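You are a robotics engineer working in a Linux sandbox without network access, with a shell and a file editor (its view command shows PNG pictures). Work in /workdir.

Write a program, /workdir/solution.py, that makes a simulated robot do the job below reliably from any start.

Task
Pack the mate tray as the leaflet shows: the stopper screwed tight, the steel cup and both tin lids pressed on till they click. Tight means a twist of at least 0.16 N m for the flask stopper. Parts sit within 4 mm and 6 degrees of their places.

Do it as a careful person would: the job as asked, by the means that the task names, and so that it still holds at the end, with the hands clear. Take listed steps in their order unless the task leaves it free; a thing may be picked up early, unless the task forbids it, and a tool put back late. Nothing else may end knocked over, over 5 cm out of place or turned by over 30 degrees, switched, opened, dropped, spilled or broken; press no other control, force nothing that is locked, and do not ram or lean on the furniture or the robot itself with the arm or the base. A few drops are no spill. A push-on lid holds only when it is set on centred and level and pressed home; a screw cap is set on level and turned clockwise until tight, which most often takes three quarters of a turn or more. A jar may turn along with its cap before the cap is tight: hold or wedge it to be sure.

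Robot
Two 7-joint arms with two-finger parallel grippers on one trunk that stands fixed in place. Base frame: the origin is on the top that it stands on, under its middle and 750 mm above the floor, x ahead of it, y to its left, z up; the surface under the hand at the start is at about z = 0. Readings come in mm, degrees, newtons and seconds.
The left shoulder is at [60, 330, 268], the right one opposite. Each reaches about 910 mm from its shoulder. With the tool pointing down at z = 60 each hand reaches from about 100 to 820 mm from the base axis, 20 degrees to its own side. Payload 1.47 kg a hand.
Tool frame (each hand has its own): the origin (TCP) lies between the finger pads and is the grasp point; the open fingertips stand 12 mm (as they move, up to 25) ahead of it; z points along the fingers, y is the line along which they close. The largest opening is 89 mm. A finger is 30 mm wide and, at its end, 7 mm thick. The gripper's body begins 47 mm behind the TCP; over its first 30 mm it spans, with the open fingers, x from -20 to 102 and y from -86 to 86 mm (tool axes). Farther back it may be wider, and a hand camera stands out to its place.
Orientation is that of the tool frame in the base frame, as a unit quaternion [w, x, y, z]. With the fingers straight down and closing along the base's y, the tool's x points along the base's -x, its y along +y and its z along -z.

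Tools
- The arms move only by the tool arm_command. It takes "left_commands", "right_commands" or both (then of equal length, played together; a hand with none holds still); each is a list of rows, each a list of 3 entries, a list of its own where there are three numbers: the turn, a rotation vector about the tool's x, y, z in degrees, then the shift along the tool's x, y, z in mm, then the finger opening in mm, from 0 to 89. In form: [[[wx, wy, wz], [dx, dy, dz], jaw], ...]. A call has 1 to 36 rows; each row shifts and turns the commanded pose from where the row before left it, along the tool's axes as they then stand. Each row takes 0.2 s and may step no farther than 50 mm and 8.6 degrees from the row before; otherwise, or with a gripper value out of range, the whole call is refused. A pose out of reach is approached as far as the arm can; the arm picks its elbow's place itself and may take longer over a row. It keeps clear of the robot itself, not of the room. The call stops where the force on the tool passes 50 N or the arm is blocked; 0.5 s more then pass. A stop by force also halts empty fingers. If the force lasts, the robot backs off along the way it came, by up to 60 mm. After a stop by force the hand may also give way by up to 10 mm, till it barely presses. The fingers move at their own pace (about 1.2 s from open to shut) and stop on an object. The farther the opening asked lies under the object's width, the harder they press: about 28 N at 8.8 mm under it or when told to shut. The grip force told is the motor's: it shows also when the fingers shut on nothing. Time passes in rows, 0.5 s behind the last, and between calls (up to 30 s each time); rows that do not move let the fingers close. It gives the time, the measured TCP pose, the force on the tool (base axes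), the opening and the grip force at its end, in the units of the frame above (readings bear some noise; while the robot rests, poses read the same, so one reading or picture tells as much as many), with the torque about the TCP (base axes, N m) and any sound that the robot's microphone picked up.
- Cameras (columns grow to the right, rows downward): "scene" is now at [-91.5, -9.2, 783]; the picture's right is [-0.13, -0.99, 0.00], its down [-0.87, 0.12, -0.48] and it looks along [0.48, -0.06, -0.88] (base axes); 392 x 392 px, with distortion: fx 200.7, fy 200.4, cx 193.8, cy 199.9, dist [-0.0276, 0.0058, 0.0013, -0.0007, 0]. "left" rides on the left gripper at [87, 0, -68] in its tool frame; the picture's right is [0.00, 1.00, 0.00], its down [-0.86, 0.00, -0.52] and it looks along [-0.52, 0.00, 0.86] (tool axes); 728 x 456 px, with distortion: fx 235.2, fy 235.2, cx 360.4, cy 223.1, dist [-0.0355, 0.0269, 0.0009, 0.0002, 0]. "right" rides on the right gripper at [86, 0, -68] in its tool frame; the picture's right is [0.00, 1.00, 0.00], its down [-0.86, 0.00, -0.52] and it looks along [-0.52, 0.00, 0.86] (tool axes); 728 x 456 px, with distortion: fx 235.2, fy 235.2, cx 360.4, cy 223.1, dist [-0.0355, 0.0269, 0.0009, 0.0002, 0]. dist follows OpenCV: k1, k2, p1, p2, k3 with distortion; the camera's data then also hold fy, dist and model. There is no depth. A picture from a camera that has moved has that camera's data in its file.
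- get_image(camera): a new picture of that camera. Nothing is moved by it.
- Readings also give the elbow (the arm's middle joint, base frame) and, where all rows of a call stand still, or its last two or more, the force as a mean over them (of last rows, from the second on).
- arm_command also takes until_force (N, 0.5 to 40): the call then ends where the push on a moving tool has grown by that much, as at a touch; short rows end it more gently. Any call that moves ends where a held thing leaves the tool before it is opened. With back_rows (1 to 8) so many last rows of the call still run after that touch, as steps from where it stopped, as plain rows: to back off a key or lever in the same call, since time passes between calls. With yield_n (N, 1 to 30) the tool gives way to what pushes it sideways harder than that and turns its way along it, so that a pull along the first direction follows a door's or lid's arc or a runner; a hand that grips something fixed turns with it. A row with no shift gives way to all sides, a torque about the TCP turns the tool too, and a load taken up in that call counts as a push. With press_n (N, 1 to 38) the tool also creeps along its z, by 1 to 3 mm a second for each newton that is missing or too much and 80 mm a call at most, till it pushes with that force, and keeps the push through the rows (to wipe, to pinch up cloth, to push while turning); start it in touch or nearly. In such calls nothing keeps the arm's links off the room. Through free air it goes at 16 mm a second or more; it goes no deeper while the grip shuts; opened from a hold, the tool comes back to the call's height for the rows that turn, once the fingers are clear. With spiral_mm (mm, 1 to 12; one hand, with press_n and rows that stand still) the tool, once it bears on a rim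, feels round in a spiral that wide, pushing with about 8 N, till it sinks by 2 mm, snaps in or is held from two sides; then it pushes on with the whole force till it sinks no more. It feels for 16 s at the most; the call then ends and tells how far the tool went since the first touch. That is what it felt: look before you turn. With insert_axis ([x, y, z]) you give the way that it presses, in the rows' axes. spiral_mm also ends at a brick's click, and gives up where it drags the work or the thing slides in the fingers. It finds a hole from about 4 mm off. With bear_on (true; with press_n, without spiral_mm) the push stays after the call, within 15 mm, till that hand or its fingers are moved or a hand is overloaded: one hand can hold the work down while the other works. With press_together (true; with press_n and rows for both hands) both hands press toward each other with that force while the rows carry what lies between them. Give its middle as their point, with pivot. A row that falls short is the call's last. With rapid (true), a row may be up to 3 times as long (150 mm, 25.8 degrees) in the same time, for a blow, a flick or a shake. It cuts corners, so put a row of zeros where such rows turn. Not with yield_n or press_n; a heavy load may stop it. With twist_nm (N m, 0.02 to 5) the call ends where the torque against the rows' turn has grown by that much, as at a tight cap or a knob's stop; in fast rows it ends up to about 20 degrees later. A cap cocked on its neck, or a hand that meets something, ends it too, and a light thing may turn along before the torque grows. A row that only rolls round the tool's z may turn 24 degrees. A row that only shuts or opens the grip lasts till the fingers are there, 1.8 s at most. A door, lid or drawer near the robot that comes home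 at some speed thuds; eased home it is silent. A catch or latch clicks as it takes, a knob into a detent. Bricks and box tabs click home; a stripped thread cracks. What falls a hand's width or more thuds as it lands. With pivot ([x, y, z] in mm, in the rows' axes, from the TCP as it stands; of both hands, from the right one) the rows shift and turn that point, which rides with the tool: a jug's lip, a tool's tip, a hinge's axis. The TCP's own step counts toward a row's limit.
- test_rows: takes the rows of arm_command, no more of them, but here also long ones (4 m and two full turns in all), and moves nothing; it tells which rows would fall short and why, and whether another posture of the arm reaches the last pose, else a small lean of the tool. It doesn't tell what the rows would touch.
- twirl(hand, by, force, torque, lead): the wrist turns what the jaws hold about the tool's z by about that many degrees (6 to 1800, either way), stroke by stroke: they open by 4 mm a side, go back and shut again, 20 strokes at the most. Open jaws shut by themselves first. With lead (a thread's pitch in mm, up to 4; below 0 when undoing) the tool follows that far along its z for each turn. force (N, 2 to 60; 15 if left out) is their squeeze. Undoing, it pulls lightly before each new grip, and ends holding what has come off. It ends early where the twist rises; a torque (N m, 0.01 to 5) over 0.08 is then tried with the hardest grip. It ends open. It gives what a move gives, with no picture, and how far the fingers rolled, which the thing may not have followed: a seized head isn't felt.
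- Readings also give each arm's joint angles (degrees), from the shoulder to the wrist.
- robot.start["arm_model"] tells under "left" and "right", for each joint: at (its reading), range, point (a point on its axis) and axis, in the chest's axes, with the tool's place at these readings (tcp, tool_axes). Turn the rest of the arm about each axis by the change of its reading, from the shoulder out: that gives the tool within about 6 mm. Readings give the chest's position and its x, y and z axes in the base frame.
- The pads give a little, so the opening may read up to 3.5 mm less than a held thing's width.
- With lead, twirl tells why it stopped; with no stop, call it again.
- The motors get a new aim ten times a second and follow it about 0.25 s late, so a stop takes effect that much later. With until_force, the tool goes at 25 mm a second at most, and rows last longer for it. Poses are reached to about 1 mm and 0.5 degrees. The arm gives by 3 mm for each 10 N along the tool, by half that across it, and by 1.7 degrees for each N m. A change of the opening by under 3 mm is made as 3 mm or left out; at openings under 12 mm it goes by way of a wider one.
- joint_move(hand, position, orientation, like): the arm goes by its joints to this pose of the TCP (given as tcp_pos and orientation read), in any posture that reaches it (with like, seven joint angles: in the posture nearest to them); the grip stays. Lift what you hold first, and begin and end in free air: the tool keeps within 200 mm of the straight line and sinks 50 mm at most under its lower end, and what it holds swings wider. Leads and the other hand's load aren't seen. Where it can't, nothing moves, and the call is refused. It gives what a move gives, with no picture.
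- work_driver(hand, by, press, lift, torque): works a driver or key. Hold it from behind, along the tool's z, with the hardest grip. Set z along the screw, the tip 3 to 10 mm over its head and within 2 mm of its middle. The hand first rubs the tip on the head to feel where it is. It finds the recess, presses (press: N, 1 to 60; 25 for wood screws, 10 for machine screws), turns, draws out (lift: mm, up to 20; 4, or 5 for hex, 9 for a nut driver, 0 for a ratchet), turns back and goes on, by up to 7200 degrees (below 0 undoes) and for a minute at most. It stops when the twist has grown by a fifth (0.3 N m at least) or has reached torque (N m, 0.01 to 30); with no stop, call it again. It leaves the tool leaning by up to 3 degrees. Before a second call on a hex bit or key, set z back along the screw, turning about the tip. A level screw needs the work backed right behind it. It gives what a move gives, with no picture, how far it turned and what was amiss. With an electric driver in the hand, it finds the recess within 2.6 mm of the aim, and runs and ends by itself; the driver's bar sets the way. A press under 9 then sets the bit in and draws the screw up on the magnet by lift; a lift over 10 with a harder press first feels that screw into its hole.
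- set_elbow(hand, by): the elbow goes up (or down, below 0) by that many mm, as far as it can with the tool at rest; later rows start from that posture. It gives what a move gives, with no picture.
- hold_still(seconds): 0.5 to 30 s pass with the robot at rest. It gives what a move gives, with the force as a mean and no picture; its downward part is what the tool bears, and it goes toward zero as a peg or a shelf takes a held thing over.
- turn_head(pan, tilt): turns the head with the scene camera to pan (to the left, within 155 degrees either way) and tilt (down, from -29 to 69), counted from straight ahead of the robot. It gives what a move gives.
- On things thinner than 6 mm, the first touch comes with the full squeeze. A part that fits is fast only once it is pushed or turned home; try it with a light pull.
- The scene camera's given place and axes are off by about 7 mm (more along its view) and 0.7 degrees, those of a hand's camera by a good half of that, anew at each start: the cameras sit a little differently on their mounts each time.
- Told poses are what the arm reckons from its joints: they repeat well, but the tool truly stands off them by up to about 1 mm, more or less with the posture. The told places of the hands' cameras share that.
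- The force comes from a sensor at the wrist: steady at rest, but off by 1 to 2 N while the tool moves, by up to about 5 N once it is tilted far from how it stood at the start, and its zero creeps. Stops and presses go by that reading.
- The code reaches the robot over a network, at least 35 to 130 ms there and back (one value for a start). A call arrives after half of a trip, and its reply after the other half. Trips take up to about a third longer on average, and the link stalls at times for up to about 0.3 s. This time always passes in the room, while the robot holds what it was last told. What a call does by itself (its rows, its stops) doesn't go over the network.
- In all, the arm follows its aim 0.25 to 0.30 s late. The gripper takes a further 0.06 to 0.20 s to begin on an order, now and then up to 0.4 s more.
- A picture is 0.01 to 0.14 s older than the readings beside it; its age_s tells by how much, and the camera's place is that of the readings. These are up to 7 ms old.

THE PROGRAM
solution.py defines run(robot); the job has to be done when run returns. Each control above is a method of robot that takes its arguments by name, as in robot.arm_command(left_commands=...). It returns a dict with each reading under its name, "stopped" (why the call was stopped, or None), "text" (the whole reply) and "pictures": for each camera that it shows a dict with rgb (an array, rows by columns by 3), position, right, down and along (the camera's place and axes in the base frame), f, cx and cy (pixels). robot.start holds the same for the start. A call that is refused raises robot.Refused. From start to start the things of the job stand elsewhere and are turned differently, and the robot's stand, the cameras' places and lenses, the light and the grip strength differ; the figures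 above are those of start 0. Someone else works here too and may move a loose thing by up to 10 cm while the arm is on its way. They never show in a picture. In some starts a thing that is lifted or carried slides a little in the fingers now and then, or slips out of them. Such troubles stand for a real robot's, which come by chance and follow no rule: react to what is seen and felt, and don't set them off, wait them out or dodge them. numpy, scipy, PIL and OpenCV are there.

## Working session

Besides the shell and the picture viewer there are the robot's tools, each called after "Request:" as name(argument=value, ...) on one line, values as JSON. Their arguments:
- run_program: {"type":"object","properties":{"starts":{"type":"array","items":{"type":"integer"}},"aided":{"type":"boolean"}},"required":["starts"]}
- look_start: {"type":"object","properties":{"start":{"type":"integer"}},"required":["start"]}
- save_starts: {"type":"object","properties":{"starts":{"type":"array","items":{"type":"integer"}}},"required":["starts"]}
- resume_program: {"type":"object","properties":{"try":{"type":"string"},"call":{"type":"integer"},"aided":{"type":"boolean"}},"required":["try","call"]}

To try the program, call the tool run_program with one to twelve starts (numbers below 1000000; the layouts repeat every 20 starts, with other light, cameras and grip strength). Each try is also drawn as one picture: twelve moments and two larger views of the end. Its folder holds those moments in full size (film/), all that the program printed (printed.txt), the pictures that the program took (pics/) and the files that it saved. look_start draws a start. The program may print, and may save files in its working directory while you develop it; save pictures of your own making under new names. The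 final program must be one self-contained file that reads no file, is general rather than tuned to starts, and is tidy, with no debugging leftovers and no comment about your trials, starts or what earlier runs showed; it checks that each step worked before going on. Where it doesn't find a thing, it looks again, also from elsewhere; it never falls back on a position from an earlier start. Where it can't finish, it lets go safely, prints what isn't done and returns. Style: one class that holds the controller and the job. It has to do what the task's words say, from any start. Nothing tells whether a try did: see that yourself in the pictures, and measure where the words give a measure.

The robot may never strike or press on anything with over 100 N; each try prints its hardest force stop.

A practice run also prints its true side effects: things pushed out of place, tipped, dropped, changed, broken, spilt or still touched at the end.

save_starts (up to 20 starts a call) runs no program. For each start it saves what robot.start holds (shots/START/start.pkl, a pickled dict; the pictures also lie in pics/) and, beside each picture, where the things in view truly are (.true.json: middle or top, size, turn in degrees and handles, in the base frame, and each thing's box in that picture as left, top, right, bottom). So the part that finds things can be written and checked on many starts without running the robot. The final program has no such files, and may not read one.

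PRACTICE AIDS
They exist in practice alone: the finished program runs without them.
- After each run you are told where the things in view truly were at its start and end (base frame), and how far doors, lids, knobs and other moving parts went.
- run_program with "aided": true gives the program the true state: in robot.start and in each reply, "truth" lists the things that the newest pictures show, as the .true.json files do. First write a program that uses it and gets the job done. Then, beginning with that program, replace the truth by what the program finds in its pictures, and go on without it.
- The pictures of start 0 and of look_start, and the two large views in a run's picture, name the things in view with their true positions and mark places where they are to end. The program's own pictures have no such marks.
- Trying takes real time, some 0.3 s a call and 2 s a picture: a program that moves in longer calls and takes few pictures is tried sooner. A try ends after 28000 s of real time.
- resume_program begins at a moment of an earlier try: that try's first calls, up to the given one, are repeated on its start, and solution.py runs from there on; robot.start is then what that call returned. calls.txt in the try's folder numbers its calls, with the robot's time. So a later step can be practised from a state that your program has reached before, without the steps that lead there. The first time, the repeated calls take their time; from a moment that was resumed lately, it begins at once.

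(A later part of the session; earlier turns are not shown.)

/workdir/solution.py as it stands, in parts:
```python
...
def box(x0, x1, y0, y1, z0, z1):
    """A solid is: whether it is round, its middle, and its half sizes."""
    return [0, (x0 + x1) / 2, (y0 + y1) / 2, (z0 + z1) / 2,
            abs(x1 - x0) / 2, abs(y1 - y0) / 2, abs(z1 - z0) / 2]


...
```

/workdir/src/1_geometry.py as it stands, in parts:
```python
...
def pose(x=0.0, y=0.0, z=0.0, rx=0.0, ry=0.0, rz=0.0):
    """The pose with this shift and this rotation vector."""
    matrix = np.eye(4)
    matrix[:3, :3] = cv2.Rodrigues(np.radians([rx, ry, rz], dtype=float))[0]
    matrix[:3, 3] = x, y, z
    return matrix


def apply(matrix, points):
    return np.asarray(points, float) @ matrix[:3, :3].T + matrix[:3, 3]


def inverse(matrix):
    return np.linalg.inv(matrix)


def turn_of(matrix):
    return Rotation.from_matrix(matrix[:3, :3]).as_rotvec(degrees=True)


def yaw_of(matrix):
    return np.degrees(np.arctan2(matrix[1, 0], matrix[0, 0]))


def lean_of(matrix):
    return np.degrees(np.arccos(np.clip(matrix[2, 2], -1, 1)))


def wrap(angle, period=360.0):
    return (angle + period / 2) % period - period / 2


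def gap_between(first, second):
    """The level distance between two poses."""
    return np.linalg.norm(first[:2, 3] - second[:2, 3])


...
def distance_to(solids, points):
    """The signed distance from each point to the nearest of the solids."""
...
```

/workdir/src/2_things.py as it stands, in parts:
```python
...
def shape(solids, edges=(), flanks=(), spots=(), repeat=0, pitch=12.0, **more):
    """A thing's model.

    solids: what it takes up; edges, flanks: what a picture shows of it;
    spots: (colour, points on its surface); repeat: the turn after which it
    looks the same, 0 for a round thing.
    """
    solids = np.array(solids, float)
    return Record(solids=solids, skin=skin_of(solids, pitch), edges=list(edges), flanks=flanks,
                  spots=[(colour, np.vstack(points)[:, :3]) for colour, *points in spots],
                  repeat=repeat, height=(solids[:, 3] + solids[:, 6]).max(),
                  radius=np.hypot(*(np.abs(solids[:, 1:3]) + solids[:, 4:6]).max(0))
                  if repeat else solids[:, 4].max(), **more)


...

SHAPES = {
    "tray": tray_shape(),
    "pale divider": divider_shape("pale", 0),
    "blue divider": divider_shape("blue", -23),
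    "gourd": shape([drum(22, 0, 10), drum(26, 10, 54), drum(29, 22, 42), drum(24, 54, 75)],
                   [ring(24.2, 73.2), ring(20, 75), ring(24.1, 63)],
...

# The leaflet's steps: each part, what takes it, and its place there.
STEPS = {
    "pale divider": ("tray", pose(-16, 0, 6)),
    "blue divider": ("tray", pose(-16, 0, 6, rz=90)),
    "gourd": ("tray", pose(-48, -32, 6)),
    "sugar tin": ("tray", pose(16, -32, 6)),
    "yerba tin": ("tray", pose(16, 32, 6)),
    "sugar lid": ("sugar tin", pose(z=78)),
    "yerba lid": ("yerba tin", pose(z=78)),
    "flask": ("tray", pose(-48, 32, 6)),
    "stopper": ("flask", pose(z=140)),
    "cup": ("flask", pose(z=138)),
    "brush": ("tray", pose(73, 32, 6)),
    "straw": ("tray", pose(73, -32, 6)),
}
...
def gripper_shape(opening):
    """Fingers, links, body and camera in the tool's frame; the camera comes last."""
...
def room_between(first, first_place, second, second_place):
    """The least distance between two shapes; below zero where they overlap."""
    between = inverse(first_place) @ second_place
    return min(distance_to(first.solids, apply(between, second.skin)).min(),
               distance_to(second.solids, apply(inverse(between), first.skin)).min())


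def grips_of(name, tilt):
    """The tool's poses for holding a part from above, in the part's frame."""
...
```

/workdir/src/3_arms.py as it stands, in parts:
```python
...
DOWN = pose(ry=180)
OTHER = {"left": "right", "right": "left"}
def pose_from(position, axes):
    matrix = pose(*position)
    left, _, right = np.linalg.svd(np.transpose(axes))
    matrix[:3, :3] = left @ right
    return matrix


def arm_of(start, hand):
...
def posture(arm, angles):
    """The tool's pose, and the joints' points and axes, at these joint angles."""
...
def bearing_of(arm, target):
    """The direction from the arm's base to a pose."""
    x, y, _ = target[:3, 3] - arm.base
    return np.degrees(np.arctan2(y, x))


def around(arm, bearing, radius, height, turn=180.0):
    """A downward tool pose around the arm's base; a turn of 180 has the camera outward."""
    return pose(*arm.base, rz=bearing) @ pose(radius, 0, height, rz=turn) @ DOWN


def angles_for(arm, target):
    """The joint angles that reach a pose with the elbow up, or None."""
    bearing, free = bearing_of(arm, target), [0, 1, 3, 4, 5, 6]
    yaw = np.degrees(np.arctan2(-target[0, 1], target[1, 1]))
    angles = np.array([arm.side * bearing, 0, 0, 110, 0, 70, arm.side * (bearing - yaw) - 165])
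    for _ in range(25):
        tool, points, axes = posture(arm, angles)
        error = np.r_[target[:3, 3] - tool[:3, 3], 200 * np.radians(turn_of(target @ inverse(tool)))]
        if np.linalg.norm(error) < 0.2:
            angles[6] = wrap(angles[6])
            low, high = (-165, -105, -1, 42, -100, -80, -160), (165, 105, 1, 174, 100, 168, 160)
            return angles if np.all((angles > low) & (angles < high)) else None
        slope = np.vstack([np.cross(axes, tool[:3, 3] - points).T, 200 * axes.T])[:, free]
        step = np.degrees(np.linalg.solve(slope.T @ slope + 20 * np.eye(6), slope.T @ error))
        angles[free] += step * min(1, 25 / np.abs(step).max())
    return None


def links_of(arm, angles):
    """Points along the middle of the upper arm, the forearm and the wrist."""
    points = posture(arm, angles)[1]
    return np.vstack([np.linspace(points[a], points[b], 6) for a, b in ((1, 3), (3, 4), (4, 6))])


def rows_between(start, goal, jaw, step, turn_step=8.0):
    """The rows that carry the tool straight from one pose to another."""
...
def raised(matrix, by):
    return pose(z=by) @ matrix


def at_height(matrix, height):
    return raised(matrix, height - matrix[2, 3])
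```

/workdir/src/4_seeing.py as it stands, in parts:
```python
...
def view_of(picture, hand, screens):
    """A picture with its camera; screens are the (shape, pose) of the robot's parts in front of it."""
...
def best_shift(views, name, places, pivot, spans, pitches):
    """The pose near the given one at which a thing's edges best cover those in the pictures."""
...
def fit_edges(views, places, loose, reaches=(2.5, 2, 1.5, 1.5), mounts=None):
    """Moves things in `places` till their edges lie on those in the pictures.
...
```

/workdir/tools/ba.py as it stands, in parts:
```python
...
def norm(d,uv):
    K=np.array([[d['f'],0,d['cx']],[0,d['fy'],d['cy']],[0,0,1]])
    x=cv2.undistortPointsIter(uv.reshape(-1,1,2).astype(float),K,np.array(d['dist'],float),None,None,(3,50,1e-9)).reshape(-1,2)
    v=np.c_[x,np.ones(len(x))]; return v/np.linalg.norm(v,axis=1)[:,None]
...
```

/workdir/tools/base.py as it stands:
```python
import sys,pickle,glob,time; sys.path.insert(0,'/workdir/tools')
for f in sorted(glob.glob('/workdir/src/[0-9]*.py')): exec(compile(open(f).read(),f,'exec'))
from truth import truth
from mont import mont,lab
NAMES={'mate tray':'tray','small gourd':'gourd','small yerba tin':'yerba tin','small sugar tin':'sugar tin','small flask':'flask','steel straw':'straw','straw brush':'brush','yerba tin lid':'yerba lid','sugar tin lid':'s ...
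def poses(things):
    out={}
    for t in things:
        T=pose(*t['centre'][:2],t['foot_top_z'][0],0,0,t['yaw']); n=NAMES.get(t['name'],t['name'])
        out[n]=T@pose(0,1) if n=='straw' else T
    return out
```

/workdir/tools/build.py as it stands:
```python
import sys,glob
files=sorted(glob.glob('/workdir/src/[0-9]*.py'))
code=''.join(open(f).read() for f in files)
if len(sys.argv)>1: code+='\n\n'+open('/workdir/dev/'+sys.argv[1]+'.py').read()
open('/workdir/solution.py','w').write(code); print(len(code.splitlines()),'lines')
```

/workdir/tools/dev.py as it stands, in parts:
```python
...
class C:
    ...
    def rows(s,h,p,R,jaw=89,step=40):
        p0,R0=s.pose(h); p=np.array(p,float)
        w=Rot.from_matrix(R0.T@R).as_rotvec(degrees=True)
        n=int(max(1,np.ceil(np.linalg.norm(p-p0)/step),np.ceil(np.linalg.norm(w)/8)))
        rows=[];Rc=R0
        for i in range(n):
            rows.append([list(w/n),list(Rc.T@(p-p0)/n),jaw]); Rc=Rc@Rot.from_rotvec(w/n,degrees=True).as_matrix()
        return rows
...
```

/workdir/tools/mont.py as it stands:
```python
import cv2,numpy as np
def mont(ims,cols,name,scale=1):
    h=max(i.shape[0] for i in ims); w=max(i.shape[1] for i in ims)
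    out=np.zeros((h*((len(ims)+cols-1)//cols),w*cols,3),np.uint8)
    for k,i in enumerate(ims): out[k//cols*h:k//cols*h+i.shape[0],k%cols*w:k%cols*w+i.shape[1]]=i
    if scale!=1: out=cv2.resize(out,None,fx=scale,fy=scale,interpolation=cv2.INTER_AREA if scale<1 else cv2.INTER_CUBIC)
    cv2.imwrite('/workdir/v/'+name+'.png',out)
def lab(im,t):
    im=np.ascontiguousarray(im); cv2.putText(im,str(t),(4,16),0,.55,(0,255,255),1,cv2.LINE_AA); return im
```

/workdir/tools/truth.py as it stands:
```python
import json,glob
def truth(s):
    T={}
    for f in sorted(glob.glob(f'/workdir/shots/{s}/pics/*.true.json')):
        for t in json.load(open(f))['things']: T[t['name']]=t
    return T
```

```bash
cd /workdir && python - <<'E'
p='src/2_things.py'; s=open(p).read()
s=s.replace('''    "wall":''','''    "parked arm": shape([box(-110, 70, -60, 135, 205, 620), box(0, 470, -100, 100, 300, 700)],
                        repeat=360, pitch=40),
    "wall":''')
s=s.replace('''# The leaflet's steps: each part, what takes it, and its place there.''','''# The leaflet's steps: each part, what takes it, its place there, and how deep it goes in.''')
for a,b in (('pose(-16, 0, 6))','38'),('rz=90))','46'),('pose(-48, -32, 6))','46'),('pose(16, -32, 6))','46'),('pose(16, 32, 6))','46'),('pose(z=78))','10'),('pose(-48, 32, 6))','46'),('pose(z=140))','12'),('pose(z=138))','30'),('pose(73, 32, 6))','38'),('pose(73, -32, 6))','38')):
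    s=s.replace(a,a[:-1]+', '+b+')')
s=s.replace("box(-110, 70, -60, 135, 205, 620)","box(-110, 70, -135, 135, 205, 620)")
open(p,'w').write(s)
E
cat > src/6_robot.py <<'E'


# ---------------------------------------------------------------- the controller

OPEN, SHUT = 89, 0
CRUISE = 200      # whatever travels stays above this height
STILL = [0, 0, 0], [0, 0, 0]


class MateTrayPacker:
    """Finds the parts and packs them one by one, checking each step.

    A step that goes wrong raises RuntimeError; it is then tried again after a new look.
    """

    def __init__(self, robot):
        self.robot, self.now = robot, dict(robot.start)
        self.arms = {hand: arm_of(robot.start, hand) for hand in OTHER}
        self.mounts = {hand: pose() for hand in OTHER}
        self.jaws = {hand: OPEN for hand in OTHER}
        self.places = {"mast": pose(), **{f"{hand} base": pose(*self.arms[hand].base) for hand in OTHER}}
        self.held = None
        self.packed = []
        self.barred = []

    # ------------------------------------------------------------ moving

    def call(self, control, **arguments):
        try:
            self.now.update(getattr(self.robot, control)(**arguments))
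        except self.robot.Refused as refusal:
            raise RuntimeError(f"{control} was refused: {refusal}") from None
        return self.now["stopped"]

    def tool(self, hand):
        w, x, y, z = self.now[f"{hand}_orientation"]
        return pose_from(self.now[f"{hand}_tcp_pos"], Rotation.from_quat([x, y, z, w]).as_matrix().T)

    def angles(self, hand):
        return np.array(self.now[f"{hand}_joint angles"])

    def play(self, hand, rows, **options):
        """Runs rows with one hand, and tells why they were stopped, if they were."""
        for first in range(0, len(rows), 36):
            if self.call("arm_command", **{f"{hand}_commands": rows[first:first + 36]}, **options):
                break
        return self.now["stopped"]

    def move(self, hand, goal, step=35.0):
        """Goes straight to a pose through free air."""
        stopped = self.play(hand, rows_between(self.tool(hand), goal, self.jaws[hand], step))
        if stopped or np.linalg.norm(self.tool(hand)[:3, 3] - goal[:3, 3]) > 6:
            raise RuntimeError(f"the {hand} hand fell short: {stopped}")

    def settle(self, hand, goal):
        """Goes to a pose nearby as exactly as the arm can."""
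        for _ in range(3):
            error = inverse(self.tool(hand)) @ goal
            if np.linalg.norm(error[:3, 3]) < 0.25 and np.linalg.norm(turn_of(error)) < 0.25:
                break
            self.play(hand, rows_between(self.tool(hand), goal, self.jaws[hand], 15.0, 3.0)
                      + [[*STILL, self.jaws[hand]]])

    def set_jaws(self, hand, opening):
        self.jaws[hand] = opening
        self.play(hand, [[*STILL, opening]])

    def swing(self, hand, goal, angles):
        x, y, z, w = Rotation.from_matrix(goal[:3, :3]).as_quat()
        if self.call("joint_move", hand=hand, position=goal[:3, 3].tolist(),
                     orientation=[w, x, y, z], like=angles.tolist()):
            raise RuntimeError(f"the {hand} arm was stopped: {self.now['stopped']}")

    def load(self, hand):
        return self.held if self.held and self.held.hand == hand else None

    def aloft(self, tool, load):
        """The pose over this one at which the hand and its load pass over all parts."""
        depth = 25 if load is None else max(25, -apply(tool @ load.pose, SHAPES[load.name].skin)[:, 2].min() + tool[2, 3])
        return at_height(tool, max(tool[2, 3], CRUISE + depth))

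    def room(self, hand, tool, opening, load=None, ignore=()):
        """How far the hand and its load stay from everything else, up to 30 mm."""
        bodies = [(gripper_shape(round(opening)), tool)]
        if load:
            bodies.append((SHAPES[load.name], tool @ load.pose))
        other = self.arms[OTHER[hand]]
        things = {**self.places, "parked arm": pose(*other.base, rz=-70 * other.side)}
        least = 30.0
        for model, place in bodies:
            skin = apply(place, model.skin)
            for name, thing in things.items():
                local = apply(inverse(thing), skin)
                apart = np.maximum(local.min(0) - SHAPES[name].high, SHAPES[name].low - local.max(0)).max()
                if name not in ignore and apart < least:
                    least = min(least, room_between(model, place, SHAPES[name], thing))
        return least

    def stance(self, hand, tool):
        """The joint angles for a pose if the arm's links are free there, or None."""
        arm = self.arms[hand]
        angles = angles_for(arm, tool)
        if angles is None:
            return None
        links = links_of(arm, angles)
        wrist = links[12:][links[12:, 2] < 430]
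        if len(wrist) and np.linalg.norm(wrist[:, :2] - arm.base[:2], axis=1).min() < 140:
            return None
        for name in ("mast", "wall", "leaflet"):
            if name in self.places and distance_to(
                    SHAPES[name].solids, apply(inverse(self.places[name]), links)).min() < 62:
                return None
        return angles

    def legs(self, hand, start, goal):
        """Poses with joint angles for a swing between two postures, or None if something is in its way."""
        arm, load = self.arms[hand], self.load(hand)
        change = np.abs(goal - start)
        ends = [self.room(hand, posture(arm, angles)[0], self.jaws[hand], load) for angles in (start, goal)]
        for angles in np.linspace(start, goal, int(max(change[:6].max() / 4, change[6] / 15)) + 3):
            if self.room(hand, posture(arm, angles)[0], self.jaws[hand], load) < min(20, min(ends) - 1):
                return None
        tilted = load and lean_of(posture(arm, goal)[0] @ DOWN) > 8
        count = int(max(change[0] / 100, change[6] / 60 if tilted else 0)) + 1
        legs = []
        for angles in np.linspace(start, goal, count + 1)[1:]:
            tool = posture(arm, angles)[0]
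            if tilted:
                tool = upright(tool @ load.pose, tool[:3, 3]) @ inverse(load.pose)
            legs.append((tool, angles))
        return legs

    def travel(self, hand, goal):
        """Rises, swings over the things and comes straight down to a pose."""
        arm, load = self.arms[hand], self.load(hand)
        self.park(OTHER[hand])
        self.rise(hand)
        self.swing_to(hand, self.aloft(goal, load))
        if self.tool(hand)[2, 3] > goal[2, 3] + 3:
            self.move(hand, goal)

    def rise(self, hand):
        above = self.aloft(self.tool(hand), self.load(hand))
        if above[2, 3] > self.tool(hand)[2, 3] + 5:
            self.move(hand, above)

    def swing_to(self, hand, goal):
        """Swings to a pose, if need be by way of poses drawn in toward the arm's base."""
        arm, start, end = self.arms[hand], self.angles(hand), angles_for(self.arms[hand], goal)
        drawn_in = []
        for tool in (self.tool(hand), goal):
            inner = around(arm, bearing_of(arm, tool), 360, 340)
            inner[:3, :3] = tool[:3, :3]
            drawn_in.append(angles_for(arm, inner))
        for route in ([end], [drawn_in[1], end], [drawn_in[0], end], [*drawn_in, end]):
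            if all(angles is not None for angles in route):
                legs = [self.legs(hand, *pair) for pair in zip([start] + route, route)]
                if all(legs):
                    for tool, angles in sum(legs, [])[:-1] + [(goal, end)]:
                        self.swing(hand, tool, angles)
                    return
        raise RuntimeError(f"the {hand} hand has no free way")

    def park(self, hand):
        arm = self.arms[hand]
        rest = around(arm, -70 * arm.side, 380, 335)
        if gap_between(self.tool(hand), rest) > 20:
            self.rise(hand)
            self.swing_to(hand, rest)

    # ------------------------------------------------------------ looking

    def look(self, hand):
        self.call("hold_still", seconds=0.5)
        picture = self.robot.get_image(camera=hand)["pictures"][hand]
        gripper = gripper_shape(round(self.now[f"{hand}_opening"]))
        view = view_of(picture, hand, [(gripper.solids[:-1], self.tool(hand))])
        view.camera = view.told @ self.mounts[hand]
        return view

    def measure(self, views, name, span=4.0, height=0.0):
        """Measures a standing thing near its known place; tells how well the pictures confirm it."""
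        places, turn = dict(self.places), 3.0 if SHAPES[name].repeat else 0.0
        if self.held:
            places[self.held.name] = self.tool(self.held.hand) @ self.held.pose
        places[name] = best_shift(views, name, places, places[name], (span, span, height, 0, 0, turn / 2),
                                  (0.8, 0.8, 1, 1, 1, 0.75))
        seen, share = fit_edges(views, places, {name: (places[name], (3, 3, height, 0, 0, turn))})[name]
        return places[name], seen, share

    def measure_held(self, view):
        """Measures how the held part sits between the fingers."""
        name, tool = self.held.name, self.tool(self.held.hand)
        places = {**self.places, name: tool @ self.held.pose}
        pivot = tool @ pose(z=12)
        places[name] = best_shift([view], name, places, pivot, (2, 0, 2, 0, 2, 0), (0.7, 1, 0.7, 1, 0.7, 1))
        seen, share = fit_edges([view], places, {name: (pivot, (1, 0.7, 1, 0.5, 1.5, 0.3))})[name]
        return inverse(tool) @ places[name], seen, share

    def put(self, name, place):
        """Notes a thing's new place, and moves along what is packed into it."""
        for part in self.packed:
            if STEPS[part][0] == name:
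                self.put(part, place @ inverse(self.places[name]) @ self.places[part])
        self.places[name] = place

    def survey(self):
        """Takes pictures of the whole table with both hands."""
        views = []
        for hand in OTHER:
            self.move(hand, at_height(self.tool(hand), 335))
        for hand, arm in self.arms.items():
            for bearing in (-55, -15, 25, 60):
                self.travel(hand, around(arm, bearing * arm.side, 420, 335))
                views.append(self.look(hand))
        self.find_all(views)
        for hand in reversed(self.arms):
            views += self.views_of(hand, "tray")
        loose = {name: (place, (3, 3, 0, 0, 0, 2 if SHAPES[name].repeat else 0))
                 for name, place in self.places.items() if SHAPES[name].edges}
        return fit_edges(views, self.places, loose, (6, 4, 3, 2, 1.5, 1.5), self.mounts)

    def views_of(self, hand, name):
        """Close pictures of a thing from three sides."""
        arm, middle, views = self.arms[hand], self.places[name], []
        bearing, radius = bearing_of(arm, middle), gap_between(pose(*arm.base), middle)
        for turn in (180, 60, -60):
            for height, inward in ((225, 0), (225, 60), (290, 0), (290, 80), (300, 160)):
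                tool = around(arm, bearing, max(radius - inward, 250 + inward), height, turn)
                if self.stance(hand, tool) is not None and self.room(hand, tool, OPEN) > 25:
                    self.travel(hand, tool)
                    views.append(self.look(hand))
                    break
        return views

    # ------------------------------------------------------------ planning

    def effort(self, hand, tool, name, load, ignore):
        """What it costs to bring the hand down to a pose, or None if that can't be done."""
        if any(hand == other and np.abs(tool - barred)[:3, :3].max() < 0.3 and gap_between(tool, barred) < 15
               for other, barred in self.barred):
            return None
        angles, above = self.stance(hand, tool), self.aloft(tool, load)
        if angles is None or self.stance(hand, above) is None:
            return None
        opening = SHAPES[name].jaw if "tray" not in ignore else SHAPES[name].width + 9
        room = self.room(hand, tool, opening, None, (name,))
        for height in np.linspace(tool[2, 3], above[2, 3], 4)[1:]:
            if room > 2:
                room = min(room, self.room(hand, at_height(tool, height), opening, None, (name,)))
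        if room <= 2:
            return None
        radius = gap_between(pose(*self.arms[hand].base), tool)
        return 20 / room + max(abs(angles[6]) - 110, 0) / 25 + max(abs(radius - 420) - 150, 0) / 50

    def best_transfer(self, name, source, goals, tilts, packing):
        """The cheapest hand, grip and goal for carrying a part from the source to one of the goals."""
        best, costs = None, {}
        for tilt in tilts:
            for hand in OTHER:
                for grip in grips_of(name, tilt):
                    load = Record(name=name, hand=hand, pose=inverse(grip))
                    taking = self.effort(hand, source @ grip, name, load, ())
                    for goal in goals if taking is not None else ():
                        tool = goal @ grip
                        key = hand, np.round(tool, 2).__add__(0.0).tobytes()
                        if key not in costs:
                            costs[key] = self.effort(hand, tool, name, load, ("tray",) if packing else ())
                        if costs[key] is not None:
                            middle = self.places["tray"][:3, 3] - tool[:3, 3]
                            cost = (taking + costs[key] + abs(tilt) / 6 + max(middle @ tool[:3, 0], -30) / 25
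                                    + abs(wrap(yaw_of(tool) - yaw_of(source @ grip))) / 200)
                            if best is None or cost < best.cost:
                                best = Record(cost=cost, hand=hand, grip=grip, goal=goal)
            if best and best.cost < abs(tilt) / 6 + 4:
                break
        return best

    def homes(self, name):
        """The poses that the leaflet allows for a part."""
        host, place, _ = STEPS[name]
        return [self.places[host] @ place @ pose(rz=turn) for turn in range(0, 360, SHAPES[name].repeat or 15)]

    def plan_packing(self, name, source):
        tilts = (0, -15, 15, -25, 25) if STEPS[name][0] == "tray" else (0,)
        return self.best_transfer(name, source, self.homes(name), tilts, True)

    def plan_relay(self, name):
        """A way to set a part down on a free spot from which it can be packed."""
        spots = [pose(x, y) for x in range(180, 481, 25) for y in range(-275, 276, 25)]
        points = np.array([spot[:3, 3] + (0, 0, 10) for spot in spots])
        room = np.min([distance_to(SHAPES[other].solids, apply(inverse(place), points))
                       for other, place in self.places.items() if other != name], axis=0)
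        merit = np.minimum(room, 95) - np.linalg.norm(points[:, :2] - (320, 0), axis=1) / 15
        for index in np.argsort(-merit)[:12]:
            goals = [spots[index] @ pose(rz=turn) for turn in range(0, 360, 15)]
            if room[index] > 45 and self.plan_packing(name, goals[0]):
                plan = self.best_transfer(name, self.places[name], goals, (0, -15, 15, -25, 25, -35, 35), False)
                if plan:
                    return plan
        raise RuntimeError(f"neither hand can fetch the {name}")
E
python - <<'E'
p='/workdir/src/2_things.py'; s=open(p).read()
s=s.replace('''repeat=repeat, height=(solids[:, 3] + solids[:, 6]).max(),
                  radius=np.hypot(*(np.abs(solids[:, 1:3]) + solids[:, 4:6]).max(0))
                  if repeat else solids[:, 4].max(), **more)''','''low=(solids[:, 1:4] - solids[:, 4:]).min(0), high=(solids[:, 1:4] + solids[:, 4:]).max(0),
                  repeat=repeat, **more)''')
open(p,'w').write(s)
p='/workdir/src/3_arms.py'; s=open(p).read()
s+='''

def upright(matrix, pivot):
    """The pose, tipped about the pivot till its z points up."""
    axis = np.cross(matrix[:3, 2], (0, 0, 1))
    turn = axis / max(np.linalg.norm(axis), 1e-9) * lean_of(matrix)
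    return pose(*pivot, *turn) @ pose(*-pivot) @ matrix
'''
open(p,'w').write(s)
E
cat > tools/t_plan.py <<'E'
exec(open('/workdir/tools/base.py').read())
for s in map(int,sys.argv[1:]):
    st=pickle.load(open(f'shots/{s}/start.pkl','rb')); m=MateTrayPacker(Record(start=st)); P=poses(truth(s).values())
    if s==9: P['stand']=pose(91.5,-126,0,0,0,-124)
    if s==6: P['stand']=pose(108,30.5,0,0,0,-103); P['sugar lid']=pose(210,-486)
    m.places.update(P); m.places['wall']=pose(P['leaflet'][0,3]+97,0,0,0,0,-90); out=[]; t=time.time()
    for n in STEPS:
        if n not in P: out.append(n+' MISSING'); m.places[n]=m.homes(n)[0]; continue
        p=m.plan_packing(n,m.places[n]); tag=''
        d=lambda p:'%s%s(%.0f)'%(p.hand[0],'' if lean_of(p.grip@DOWN)<1 else ' t%.0f'%lean_of(p.grip@DOWN),p.cost)
        if not p:
            try: r=m.plan_relay(n); tag='RELAY %s@%d,%d '%(d(r),*r.goal[:2,3]); m.places[n]=r.goal; p=m.plan_packing(n,r.goal)
            except RuntimeError as e: out.append(n+' FAIL'); m.places[n]=m.homes(n)[0]; continue
        m.places[n]=p.goal
        if tag or p.cost>6: out.append(n+' '+tag+d(p))
    print(s,'%.0fs'%(time.time()-t),'; '.join(out),flush=True)
E
export OMP_NUM_THREADS=1 OPENBLAS_NUM_THREADS=1; (python tools/t_plan.py 0 1 2 3 4 5 6 7 8 9 > /tmp/a.txt 2>&1 & python tools/t_plan.py 10 11 12 13 14 15 16 17 18 19 > /tmp/b.txt 2>&1; wait); cat /tmp/a.txt /tmp/b.txt
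```

```text
0 22s pale divider l t15(7); gourd l t15(6); sugar lid l(7)
1 34s sugar lid RELAY r t25(10)@430,125 r(3); yerba lid RELAY r t15(5)@430,125 l(3); stopper r(6)
2 19s sugar tin r t15(6); yerba lid RELAY r t25(7)@230,125 r(3)
3 33s sugar tin r t25(11); yerba tin r t15(6); yerba lid l(6); brush r t25(11)
4 28s sugar lid RELAY r t15(4)@330,-150 l(3); flask l t25(9); stopper r(9); cup RELAY l t15(4)@330,-150 r(2)
Traceback (most recent call last):
  File "/workdir/tools/t_plan.py", line 14, in <module>
    m.places[n]=p.goal
                ^^^^^^
AttributeError: 'NoneType' object has no attribute 'goal'
Traceback (most recent call last):
  File "/workdir/tools/t_plan.py", line 6, in <module>
    m.places.update(P); m.places['wall']=pose(P['leaflet'][0,3]+97,0,0,0,0,-90); out=[]; t=time.time()
                                              ~^^^^^^^^^^^
KeyError: 'leaflet'
```

```bash
cd /workdir && python - <<'E'
p='tools/t_plan.py'; s=open(p).read()
s=s.replace("    m.places.update(P);","    P.setdefault('leaflet',pose(600,-100,0,0,0,-90))\n    m.places.update(P);")
s=s.replace("        if not p:\n","        if not p and ('div' in n or n in('brush','straw')): out.append(n+' FAIL'); m.places[n]=m.homes(n)[0]; continue\n        if not p:\n")
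s=s.replace("out.append(n+' '+tag+d(p))","out.append(n+'[%d,%d] '%tuple(P[n][:2,3])+tag+d(p))")
open(p,'w').write(s)
E
export OMP_NUM_THREADS=1 OPENBLAS_NUM_THREADS=1; (python tools/t_plan.py 1 4 5 6 7 8 9 10 > /tmp/a.txt 2>&1 & python tools/t_plan.py 11 12 13 14 15 16 17 18 19 > /tmp/b.txt 2>&1; wait); cat /tmp/a.txt /tmp/b.txt
```

```text
1 34s sugar lid[159,-245] RELAY r t25(10)@430,125 r(3); yerba lid[252,-312] RELAY r t15(5)@430,125 l(3); stopper[486,-162] r(6)
4 29s sugar lid[162,-139] RELAY r t15(4)@330,-150 l(3); flask[177,274] l t25(9); stopper[259,286] r(9); cup[180,144] RELAY l t15(4)@330,-150 r(2)
5 32s pale divider FAIL; blue divider FAIL; sugar tin[279,-379] r t15(6); yerba lid[146,-214] RELAY r t25(8)@280,-200 l(3)
6 25s sugar tin[261,-388] r t15(7); sugar lid[210,-486] RELAY r t15(4)@255,125 l(4); stopper[162,-182] RELAY r t15(4)@230,-25 r(6)
7 74s gourd[310,210] l t15(7); sugar lid MISSING; yerba lid[211,-356] RELAY r t25(7)@455,25 r(3); flask[534,157] r t15(7); stopper[459,-105] r(7); cup FAIL
8 35s pale divider[209,252] l t25(10); blue divider[249,260] r(8)
9 44s pale divider[75,-115] r t15(9); blue divider[108,-137] r t25(14); gourd[289,1] r t25(9); sugar tin[245,-478] r t15(6); sugar lid[14,-445] RELAY r t35(9)@330,0 r(4); flask[331,-129] r t15(6); stopper FAIL; cup FAIL
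10 172s sugar lid[149,-395] RELAY r t35(16)@330,225 l(3); yerba lid[78,-107] RELAY l t15(3)@180,-50 r(3); stopper FAIL
11 26s sugar tin[156,-276] RELAY r t35(9)@230,100 r(1); stopper[211,260] RELAY l t25(6)@230,100 l(6)
12 26s yerba lid[177,-167] RELAY r t15(4)@180,-50 r(3); flask[210,366] l t15(6); stopper[218,80] r(7)
13 16s stopper[237,-225] l(9)
14 40s gourd[204,351] l t25(8); yerba lid[271,-343] RELAY r t15(4)@230,25 r(3); stopper[249,189] r(6)
15 21s pale divider[165,175] l t15(8); blue divider[205,173] l t15(9); yerba lid[171,-255] RELAY r t25(7)@205,-75 l(3); stopper[101,35] r(7)
16 21s pale divider FAIL; blue divider FAIL; sugar tin[226,-267] r t15(6); stopper[433,134] l(6)
17 21s pale divider[363,108] l(6); gourd[107,121] r t15(8); yerba tin[152,-430] r t25(10); sugar lid[556,-513] RELAY r(0)@355,-50 l(3); yerba lid[271,-384] RELAY r t15(4)@355,-50 l(3); stopper[460,-111] r(6)
18 23s yerba tin[191,-370] r t25(11); sugar lid[199,-263] RELAY r t25(7)@380,125 l(3)
19 17s pale divider FAIL; blue divider FAIL
```

```bash
cd /workdir && python - <<'E'
p='src/2_things.py'; s=open(p).read()
a=s.index('    "parked arm"'); b=s.index('    "wall"')
s=s[:a]+'    "left arm": parked_arm_shape(-1),\n    "right arm": parked_arm_shape(1),\n'+s[b:]
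s=s.replace('''SHAPES = {
''','''def parked_arm_shape(side):
    return shape([box(-58, 58, 0, 125 * side, 205, 430), box(-70, 110, -60, 60, 300, 650),
                  box(-40, 110, -110, 110, 480, 650), box(100, 560, -90, 90, 300, 700)], repeat=360, pitch=30)


SHAPES = {
''')
open(p,'w').write(s)
p='src/6_robot.py'; s=open(p).read()
s=s.replace('''"parked arm": pose(*other.base, rz=-70 * other.side)}''','''f"{OTHER[hand]} arm": pose(*other.base, rz=-PARKED * other.side)}''')
s=s.replace("around(arm, -70 * arm.side, 380, 335)","around(arm, -PARKED * arm.side, 440, 335)")
s=s.replace("STILL =","PARKED = 125      # an idle arm is turned outward by this much\nSTILL =")
open(p,'w').write(s)
E
export OMP_NUM_THREADS=1 OPENBLAS_NUM_THREADS=1; (python tools/t_plan.py 5 7 8 9 > /tmp/a.txt 2>&1 & python tools/t_plan.py 15 16 19 4 3 > /tmp/b.txt 2>&1; wait); cat /tmp/a.txt /tmp/b.txt
```

```text
5 29s pale divider FAIL; sugar tin[279,-379] r t15(6)
7 35s sugar lid MISSING; yerba lid[211,-356] RELAY r t25(7)@455,25 r(3); stopper[459,-105] l(6); cup[422,-306] RELAY r(0)@405,-75 l(2)
8 36s blue divider[249,260] r(7)
9 31s pale divider[75,-115] r t15(9); blue divider[108,-137] l(7); gourd[289,1] l t25(9); sugar tin[245,-478] r t15(6); sugar lid[14,-445] RELAY r t35(9)@330,0 r(4); stopper[412,-237] l(9)
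15 21s yerba lid[171,-255] RELAY l t15(4)@205,-75 l(3); stopper[101,35] r(7)
16 22s pale divider[174,252] r t25(8); stopper[433,134] l(6)
19 18s blue divider FAIL
4 25s flask[177,274] r t15(7); stopper[259,286] r(7)
3 27s sugar tin[165,-412] r t25(11); brush[431,-499] r t25(11)
```

```bash
cd /workdir && cat > /tmp/x.py <<'E'
exec(open('/workdir/tools/base.py').read())
for s,n in ((5,'pale divider'),(19,'blue divider'),(16,'pale divider')):
    st=pickle.load(open(f'shots/{s}/start.pkl','rb')); m=MateTrayPacker(Record(start=st)); P=poses(truth(s).values()); m.places.update(P)
    if 'blue' in n: m.places['pale divider']=m.homes('pale divider')[0]
    print(s,np.round(P[n][:3,3]),yaw_of(P[n]))
    for h in OTHER:
      for tilt in (0,15,-15):
        for g in grips_of(n,tilt):
            T=P[n]@g; a=angles_for(m.arms[h],T); G=gripper_shape(22)
            o=m.arms[OTHER[h]]; things={**m.places,OTHER[h]+' arm':pose(*o.base,rz=-PARKED*o.side)}
            r=sorted((round(room_between(G,T,SHAPES[k],v)),k) for k,v in things.items() if k!=n)[:2]
            L=Record(name=n,hand=h,pose=inverse(g))
            print(' ',h,tilt,None if a is None else np.round(a),m.stance(h,T) is not None,m.stance(h,m.aloft(T,L)) is not None,r,[m.effort(h,H@g,n,L,('tray',)) is not None for H in m.homes(n)])
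E
python /tmp/x.py
```

```text
5 [120. 212.   6.] -105.00000000000001
  left 0 None False False [(13, 'blue divider'), (16, 'left base')] [True, True]
  left 0 None False False [(13, 'blue divider'), (20, 'left base')] [True, True]
  left 15 None False True [(13, 'blue divider'), (17, 'left base')] [False, True]
  left 15 None False False [(-14, 'left base'), (13, 'blue divider')] [True, False]
  left -15 None False False [(-14, 'left base'), (13, 'blue divider')] [True, True]
  left -15 None False True [(13, 'blue divider'), (41, 'left base')] [True, True]
  right 0 [ 84.  27.   0. 110.  -0.  43.   9.] True True [(13, 'blue divider'), (16, 'left base')] [True, True]
  right 0 None False False [(13, 'blue divider'), (20, 'left base')] [True, True]
  right 15 [ 84.  21.   0. 126.  -7.  19.  15.] True True [(13, 'blue divider'), (13, 'left arm')] [True, True]
  right 15 None False False [(-17, 'left arm'), (-14, 'left base')] [True, True]
  right -15 [83. 37.  0. 91.  2. 67.  7.] True True [(-17, 'left arm'), (-14, 'left base')] [True, True]
  right -15 None False False [(13, 'blue divider'), (41, 'left base')] [True, True]
19 [282. 297.   6.] -89.0
  left 0 None False True [(15, 'flask'), (17, 'stand')] [True, True]
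  left 0 None False True [(-10, 'flask'), (17, 'stand')] [True, True]
  left 0 None False True [(15, 'flask'), (17, 'stand')] [True, True]
  left 0 None False True [(-10, 'flask'), (17, 'stand')] [True, True]
  left 15 None False True [(-3, 'flask'), (16, 'stand')] [True, True]
  left 15 [ 24. -24.   0. 171. -21.  41. 132.] True True [(-18, 'flask'), (16, 'stand')] [False, False]
  left 15 None False True [(16, 'stand'), (24, 'flask')] [False, False]
  left 15 None False True [(-2, 'flask'), (16, 'stand')] [True, True]
  left -15 None False True [(16, 'stand'), (38, 'flask')] [False, False]
  left -15 None False True [(-2, 'flask'), (16, 'stand')] [True, True]
  left -15 None False True [(-3, 'flask'), (16, 'stand')] [True, True]
  left -15 [ 24. -24.   0. 171. -21.  41. -48.] True True [(-18, 'flask'), (16, 'stand')] [False, False]
  right 0 [ 71.  55.   0.  62.  -0.  63. -20.] True False [(15, 'flask'), (17, 'stand')] [True, True]
  right 0 [ 70.  45.   0.  81.  -0.  55. -21.] True True [(-10, 'flask'), (17, 'stand')] [True, True]
  right 0 None False False [(15, 'flask'), (17, 'stand')] [True, True]
  right 0 [ 70.  45.   0.  81.  -0.  55. 159.] True True [(-10, 'flask'), (17, 'stand')] [True, True]
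  right 15 [ 70.  44.   0.  86.   9.  36. -28.] True True [(-3, 'flask'), (16, 'stand')] [True, True]
  right 15 [ 69.  36.   0. 100.  11.  31. -31.] True True [(-18, 'flask'), (16, 'stand')] [False, False]
  right 15 None False False [(16, 'stand'), (24, 'flask')] [False, False]
  right 15 None False False [(-2, 'flask'), (16, 'stand')] [True, True]
  right -15 None False False [(16, 'stand'), (31, 'left arm')] [False, False]
  right -15 [ 72.  62.   0.  48.  -5.  84. -18.] True False [(-2, 'flask'), (16, 'stand')] [True, True]
  right -15 [ 70.  44.   0.  86.   9.  36. 152.] True True [(-3, 'flask'), (16, 'stand')] [True, True]
  right -15 [ 69.  36.   0. 100.  11.  31. 149.] True True [(-18, 'flask'), (16, 'stand')] [False, False]
16 [174. 252.   6.] -122.0
  left 0 None False False [(13, 'blue divider'), (26, 'left base')] [True, True]
  left 0 None False False [(13, 'blue divider'), (26, 'left base')] [True, True]
  left 15 None False False [(13, 'blue divider'), (27, 'left base')] [True, False]
  left 15 None False False [(13, 'blue divider'), (26, 'left base')] [False, True]
  left -15 None False False [(13, 'blue divider'), (26, 'left base')] [True, True]
  left -15 None False False [(13, 'blue divider'), (27, 'left base')] [True, True]
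  right 0 [79. 35.  0. 97.  0. 48. 21.] True True [(7, 'left arm'), (13, 'blue divider')] [True, True]
  right 0 [  79.   35.    0.   97.    0.   48. -159.] True True [(7, 'left arm'), (13, 'blue divider')] [True, True]
  right 15 [ 80.  28.   0. 113. -13.  25.  33.] True True [(13, 'blue divider'), (22, 'left arm')] [True, True]
  right 15 None False False [(-14, 'left arm'), (13, 'blue divider')] [True, True]
  right -15 [77. 47.  0. 75.  5. 73. 17.] True True [(-14, 'left arm'), (13, 'blue divider')] [True, True]
  right -15 [  80.   28.    0.  113.  -13.   25. -147.] True True [(13, 'blue divider'), (22, 'left arm')] [True, True]
```

```bash
cd /workdir && python - <<'E'
p='src/2_things.py'; s=open(p).read()
s=s.replace('''[box(-58, 58, 0, 125 * side, 205, 430), box(-70, 110, -60, 60, 300, 650),
                  box(-40, 110, -110, 110, 480, 650), box(100, 560, -90, 90, 300, 700)]''','''[box(-50, 50, 0, 110 * side, 215, 430), box(-65, 60, -50, 50, 300, 650),
                  box(-40, 110, -100, 100, 490, 650), box(100, 560, -90, 90, 320, 700)]''')
open(p,'w').write(s)
p='src/3_arms.py'; s=open(p).read()
s=s.replace("(-165, -105, -1, 42, -100, -80, -160), (165, 105, 1, 174, 100, 168, 160)","(-165, -105, -1, 42, -100, -80, -168), (165, 105, 1, 178, 100, 168, 168)")
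open(p,'w').write(s)
p='src/6_robot.py'; s=open(p).read()
a=s.index("    def aloft("); b=s.index("    def room(")
s=s[:a]+'''    def aloft(self, hand, tool, load):
        """The pose over this one, drawn in as far as reach demands, that passes over all parts."""
        arm, lowest = self.arms[hand], tool[2, 3] - 25
        if load:
            lowest = min(lowest, apply(tool @ load.pose, SHAPES[load.name].skin)[:, 2].min())
        above = raised(tool, max(CRUISE - lowest, 0))
        inward = pose(*pose(rz=bearing_of(arm, tool))[:3, 0] * -20)
        for _ in range(6):
            if gap_between(pose(*arm.base), above) > 560 and angles_for(arm, raised(above, 12)) is None:
                above = inward @ above
        return above

'''+s[b:]
s=s.replace("self.swing_to(hand, self.aloft(goal, load))","self.swing_to(hand, self.aloft(hand, goal, self.load(hand)))").replace("        arm, load = self.arms[hand], self.load(hand)\n        self.park(","        self.park(")
s=s.replace("above = self.aloft(self.tool(hand), self.load(hand))","above = self.aloft(hand, self.tool(hand), self.load(hand))")
a=s.index("        angles, above = self.stance(hand, tool)"); b=s.index("        radius = gap_between(pose(*self.arms[hand].base), tool)")
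s=s[:a]+'''        angles, hover = self.stance(hand, tool), raised(tool, HOVER)
        if angles is None or self.stance(hand, hover) is None:
            return None
        opening = SHAPES[name].jaw if "tray" not in ignore else SHAPES[name].width + 9
        room = self.room(hand, tool, opening, None, (name,))
        above = self.aloft(hand, hover, load)
        if room <= 2 or self.stance(hand, above) is None:
            return None
        for share in (0, 0.3, 0.6, 1):
            between = hover + share * (above - hover)
            room = min(room, self.room(hand, between, opening, None, (name,)))
            if room <= 2 or gap_between(hover, between) > 1 and self.room(hand, between, opening, load, (name,)) < 6:
                return None
'''+s[b:]
s=s.replace("STILL =","HOVER = 60        # a hand looks and lifts this far over its grip\nSTILL =")
open(p,'w').write(s)
E
export OMP_NUM_THREADS=1 OPENBLAS_NUM_THREADS=1; (python tools/t_plan.py 5 7 8 9 > /tmp/a.txt 2>&1 & python tools/t_plan.py 15 16 19 4 3 > /tmp/b.txt 2>&1; wait); cat /tmp/a.txt /tmp/b.txt
```

```text
5 49s pale divider[120,212] r t25(7)
7 50s sugar lid MISSING; yerba lid[211,-356] RELAY r t25(7)@455,25 r(3); stopper[459,-105] l(6); cup[422,-306] RELAY r(0)@405,-75 l(2)
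8 54s blue divider[249,260] r(7)
9 39s pale divider[75,-115] r t15(9); blue divider[108,-137] l(7); sugar lid[14,-445] RELAY r t25(7)@330,0 r(4); stopper[412,-237] l(9)
15 31s yerba lid[171,-255] RELAY l t15(4)@205,-75 l(3); stopper[101,35] r(7)
16 32s pale divider[174,252] r t15(6); stopper[433,134] l(6)
19 31s 
4 36s stopper[259,286] r(7)
3 36s sugar tin[165,-412] r t25(11); brush[431,-499] r t15(9)
```

```bash
cd /workdir && cat > src/7_job.py <<'E'

    # ------------------------------------------------------------ handling

    def feel_down(self, hand, stages, force):
        """Goes down by stages of (depth, mm a row) till the push has grown by that force."""
        down, rows = self.tool(hand)[:3, :3].T @ (0, 0, -1), []
        for depth, step in stages:
            count = int(np.ceil(depth / step))
            rows += [[[0, 0, 0], (down * depth / max(count, 1)).tolist(), self.jaws[hand]]] * count
        return self.play(hand, rows, until_force=force)

    def take(self, name, hand, grip):
        """Looks at a part from close by, grips it and lifts it."""
        model = SHAPES[name]
        self.jaws[hand] = model.jaw
        self.travel(hand, raised(self.places[name] @ grip, HOVER))
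        place, seen, share = self.measure([self.look(hand)], name)
        self.put(name, place)
        self.settle(hand, raised(place @ grip, HOVER))
        if self.feel_down(hand, [(HOVER, 5)], 5):
            raise RuntimeError(f"the hand met something on its way to the {name}")
        self.set_jaws(hand, SHUT)
        if abs(self.now[f"{hand}_opening"] - model.width) > 3:
            raise RuntimeError(f"the fingers didn't get the {name}")
        seat = inverse(self.tool(hand)) @ self.places.pop(name)
        seat[1, 3] = inverse(grip)[1, 3]
        self.held = Record(name=name, hand=hand, pose=seat)
        self.move(hand, raised(self.tool(hand), HOVER), 12)

    def let_go(self, opening):
        name, hand = self.held.name, self.held.hand
        self.places[name] = self.tool(hand) @ self.held.pose
        self.held = None
        self.set_jaws(hand, opening)
        self.move(hand, raised(self.tool(hand), HOVER), 15)

    def set_down(self, goal):
        name, hand = self.held.name, self.held.hand
        self.travel(hand, raised(goal @ inverse(self.held.pose), 20))
        self.feel_down(hand, [(14, 5), (12, 1.5)], 4)
        self.let_go(SHAPES[name].jaw)
        self.places[name] = at_height(upright(self.places[name], self.places[name][:3, 3]), 0)

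    def insert(self, goal):
        """Lines the held part up over its place and feels it in."""
        name, hand = self.held.name, self.held.hand
        host, _, depth = STEPS[name]
        seat = inverse(self.places[host]) @ goal
        self.travel(hand, raised(goal @ inverse(self.held.pose), depth + 12))
        view = self.look(hand)
        self.held.pose, seen, share = self.measure_held(view)
        place, seen, share = self.measure([view], host)
        self.put(host, place)
        home = place @ seat @ inverse(self.held.pose)
        self.settle(hand, raised(home, depth + 5))
        self.feel_down(hand, [(13, 1.5), (depth - 12, 5), (8, 1.5)], 4)
        return home

    def press(self, hand, force):
        self.play(hand, [[*STILL, self.jaws[hand]]] * 12, press_n=force)

    def screw(self, hand):
        pass

    def pack(self, name):
        plan = self.plan_packing(name, self.places[name])
        if plan is None:
            plan = self.plan_relay(name)
            self.take(name, plan.hand, plan.grip)
            self.set_down(plan.goal)
            plan = self.plan_packing(name, self.places[name])
        self.take(name, plan.hand, plan.grip)
        home = self.insert(plan.goal)
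        if name == "stopper":
            self.screw(plan.hand)
        elif STEPS[name][0] != "tray":
            self.press(plan.hand, 38)
        self.let_go(SHAPES[name].width + 9)
        self.packed.append(name)
        self.places[name], seen, share = self.measure([self.look(plan.hand)], name, 3, 3)

    def run(self):
        self.survey()
        for name in STEPS:
            self.pack(name)
        for hand in OTHER:
            self.park(hand)


def run(robot):
    MateTrayPacker(robot).run()
E
cat > dev/common.py <<'E'
import pickle,time,os,json
NAMES={'mate tray':'tray','small gourd':'gourd','small yerba tin':'yerba tin','small sugar tin':'sugar tin','small flask':'flask','steel straw':'straw','straw brush':'brush','yerba tin lid':'yerba lid','sugar tin lid':'sugar lid','flask stopper':'stopper','steel cup':'cup','drilled block':'block','divider stand':'stand','cracker box':'carton'}
def poses(things):
    out={}
    for t in things:
        T=pose(*t['centre'][:2],t['foot_top_z'][0],0,0,t['yaw']); n=NAMES.get(t['name'],t['name'])
        out[n]=T@pose(0,1) if n=='straw' else T
    return out
LOG=open('log.txt','w')
def log(*a): print(*a,file=LOG,flush=True)
def six(T): return np.round(np.r_[T[:3,3],turn_of(T)],1).tolist()
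class Spy:
    def __init__(s,robot): s.r=robot; s.start=robot.start; s.Refused=robot.Refused; s.n=0; s.truth={}; s.pics=[]; s.note(robot.start)
    def note(s,r):
        for t in r.get('truth') or []: s.truth[t['name']]=t
    def __getattr__(s,k):
        def f(**a):
            s.n+=1
            try: r=getattr(s.r,k)(**a)
            except s.r.Refused as e: log('   #%d'%s.n,k,'REFUSED',e); raise
            s.note(r)
            if k=='get_image': s.pics.append(r['pictures'][a['camera']]); return r
            h=a.get('hand') or ('left' if 'left_commands' in a else 'right')
            if k not in('hold_still','test_rows'):
                o={x:v for x,v in a.items() if 'commands' not in x and x not in('position','orientation','like','hand')}
                extra={x:v for x,v in r.items() if x not in s.start and x not in('pictures','text','truth')}
                log('   #%d %.1f'%(s.n,r['time_s']),k[:5],h[0],len(a.get(h+'_commands',[])) or '',o or '',r[h+'_tcp_pos'],'F',r[h+'_ft_force'],'Tz',r[h+'_ft_torque'][2],'o',r[h+'_opening'],r['stopped'] or '',extra or '', np.round(r[h+'_joint angles']).astype(int).tolist() if k=='joint_move' else '')
            return r
        return f
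E
cat > dev/aided.py <<'E'
exec(open('/workdir/dev/common.py').read())
class Dev(MateTrayPacker):
    def find_all(s,views):
        P=poses(s.robot.truth.values()); s.places.update(P)
        if 'stand' not in P: s.places['stand']=at_height(P['blue divider']@pose(0,-20),0)
        if 'leaflet' in P: s.places['wall']=pose(P['leaflet'][0,3]+97,0,0,0,0,-90)
        log('missing',[n for n in STEPS if n not in P])
    def look(s,hand):
        v=super().look(hand); p=dict(s.robot.pics[-1]); p['png']=cv2.imencode('.png',p.pop('rgb'))[1]; v.k=len(s.robot.pics)-1
        s.looks.append(dict(pic=p,hand=hand,tool=s.tool(hand),opening=s.now[hand+'_opening'],places=dict(s.places),held=s.held and dict(vars(s.held)),mounts=dict(s.mounts),truth=dict(s.robot.truth),step=s.step,now={k:v for k,v in s.now.items() if k not in('pictures','text','truth')}))
        return v
    def measure(s,views,name,*a):
        r=super().measure(views,name,*a); T=poses(s.robot.truth.values()).get(name)
        log('  measure',name,'look',len(s.looks)-1,'moved',six(inverse(s.places[name])@r[0]),'seen %d share %.2f'%r[1:],'vs truth',T is not None and np.round(r[0][:3,3]-T[:3,3],1)); return r
    def measure_held(s,view):
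        r=super().measure_held(view); P=pose(z=12)
        log('  held',s.held.name,'moved',six(inverse(P)@r[0]@inverse(s.held.pose)@P),'seen %d share %.2f'%r[1:]); return r
    def insert(s,goal):
        home=super().insert(goal); log('  short by',six(inverse(home)@s.tool(s.held.hand))); s.keep('in '+s.held.name); return home
    def keep(s,tag):
        log('KEEP',tag,'call',s.robot.n); s.states[tag]=pickle.dumps({k:v for k,v in vars(s).items() if k in('places','mounts','jaws','held','packed','arms')}); pickle.dump(s.states,open('states.pkl','wb'))
    def pack(s,name):
        s.step=name; log('==',name,s.now['time_s']); s.keep(name); super().pack(name)
    def survey(s):
        r=super().survey(); log({h:six(T) for h,T in s.mounts.items()}); T=poses(s.robot.truth.values())
        log({n:(np.round(s.places[n][:2,3]-T[n][:2,3],1).tolist(),round(float(r[n][1]),2)) for n in r if n in T})
    def screw(s,hand):
        s.call('twirl',hand=hand,by=720,force=20,torque=0.25,lead=3); log(s.now['text'])
    def press(s,hand,f):
        super().press(hand,f); log(s.now['text'])
def run(robot):
    d=Dev(Spy(robot)); d.looks=[]; d.states={}; d.step='survey'
    try: d.run()
    except Exception as e:
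        import traceback; log(traceback.format_exc()); print('ERR',d.step,repr(e))
    pickle.dump(d.looks,open('looks.pkl','wb'))
E
python tools/build.py aided
```

```text
1010 lines
```

Request:
run_program(starts=[0], aided=true)

```text
start 0: the program ran to its end; ended at 157 s after 103 calls; force stops 0; side effects: none; picture: runs/008_start0/film.png
truly, at the start (base frame, mm): mate tray middle [220.0, -62.0, 22.0], turned -94.0 degrees; pale divider middle [168.0, 141.0, 29.0], turned -84.0 degrees; blue divider middle [207.0, 145.0, 29.0], turned -84.0 degrees; small gourd middle [236.0, 299.0, 38.0], turned 117.0 degrees; small yerba tin middle [472.0, -152.0, 44.0], turned 26.0 degrees; small sugar tin middle [408.0, -495.0, 44.0], turned -64.0 degrees; small flask middle [417.0, 255.0, 76.0], turned 68.0 degrees; steel straw middle [360.0, -200.0, 86.0], turned -95.0 degrees; straw brush middle [356.0, -253.0, 70.0], turned -95.0 degrees; yerba tin lid middle [467.0, -324.0, 14.0], turned -89.0 degrees; sugar tin lid middle [247.0, -249.0, 14.0], turned -30.0 degrees; flask stopper middle [388.0, 130.0, 14.0], turned 39.0 degrees; steel cup middle [443.0, 5.0, 18.0], turned -22.0 degrees; drilled block middle [358.0, -227.0, 20.0], turned -95.0 degrees; leaflet middle [639.0, -50.0, 133.0], turned -90.0 degrees; divider stand middle [188.0, 143.0, 9.0], turned -84.0 degrees
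truly, at the end (base frame, mm): mate tray middle [220.0, -62.0, 22.0], turned -94.0 degrees; pale divider middle [200.0, -59.0, 31.0], turned -98.0 degrees; blue divider middle [214.0, -25.0, 32.0], turned 170.0 degrees; small gourd middle [236.0, 299.0, 38.0], turned 117.0 degrees; small yerba tin middle [472.0, -152.0, 44.0], turned 26.0 degrees; small sugar tin middle [408.0, -495.0, 44.0], turned -64.0 degrees; small flask middle [417.0, 255.0, 76.0], turned 68.0 degrees; steel straw middle [360.0, -200.0, 86.0], turned -95.0 degrees; straw brush middle [356.0, -253.0, 70.0], turned -95.0 degrees; yerba tin lid middle [467.0, -324.0, 14.0], turned -89.0 degrees; sugar tin lid middle [247.0, -249.0, 14.0], turned -30.0 degrees; flask stopper middle [388.0, 130.0, 14.0], turned 39.0 degrees; steel cup middle [443.0, 5.0, 18.0], turned -22.0 degrees; divider stand middle [188.0, 143.0, 9.0], turned -84.0 degrees; drilled block middle [358.0, -227.0, 20.0], turned -95.0 degrees; leaflet middle [639.0, -50.0, 133.0], turned -90.0 degrees
ERR gourd RuntimeError('neither hand can fetch the gourd')
```

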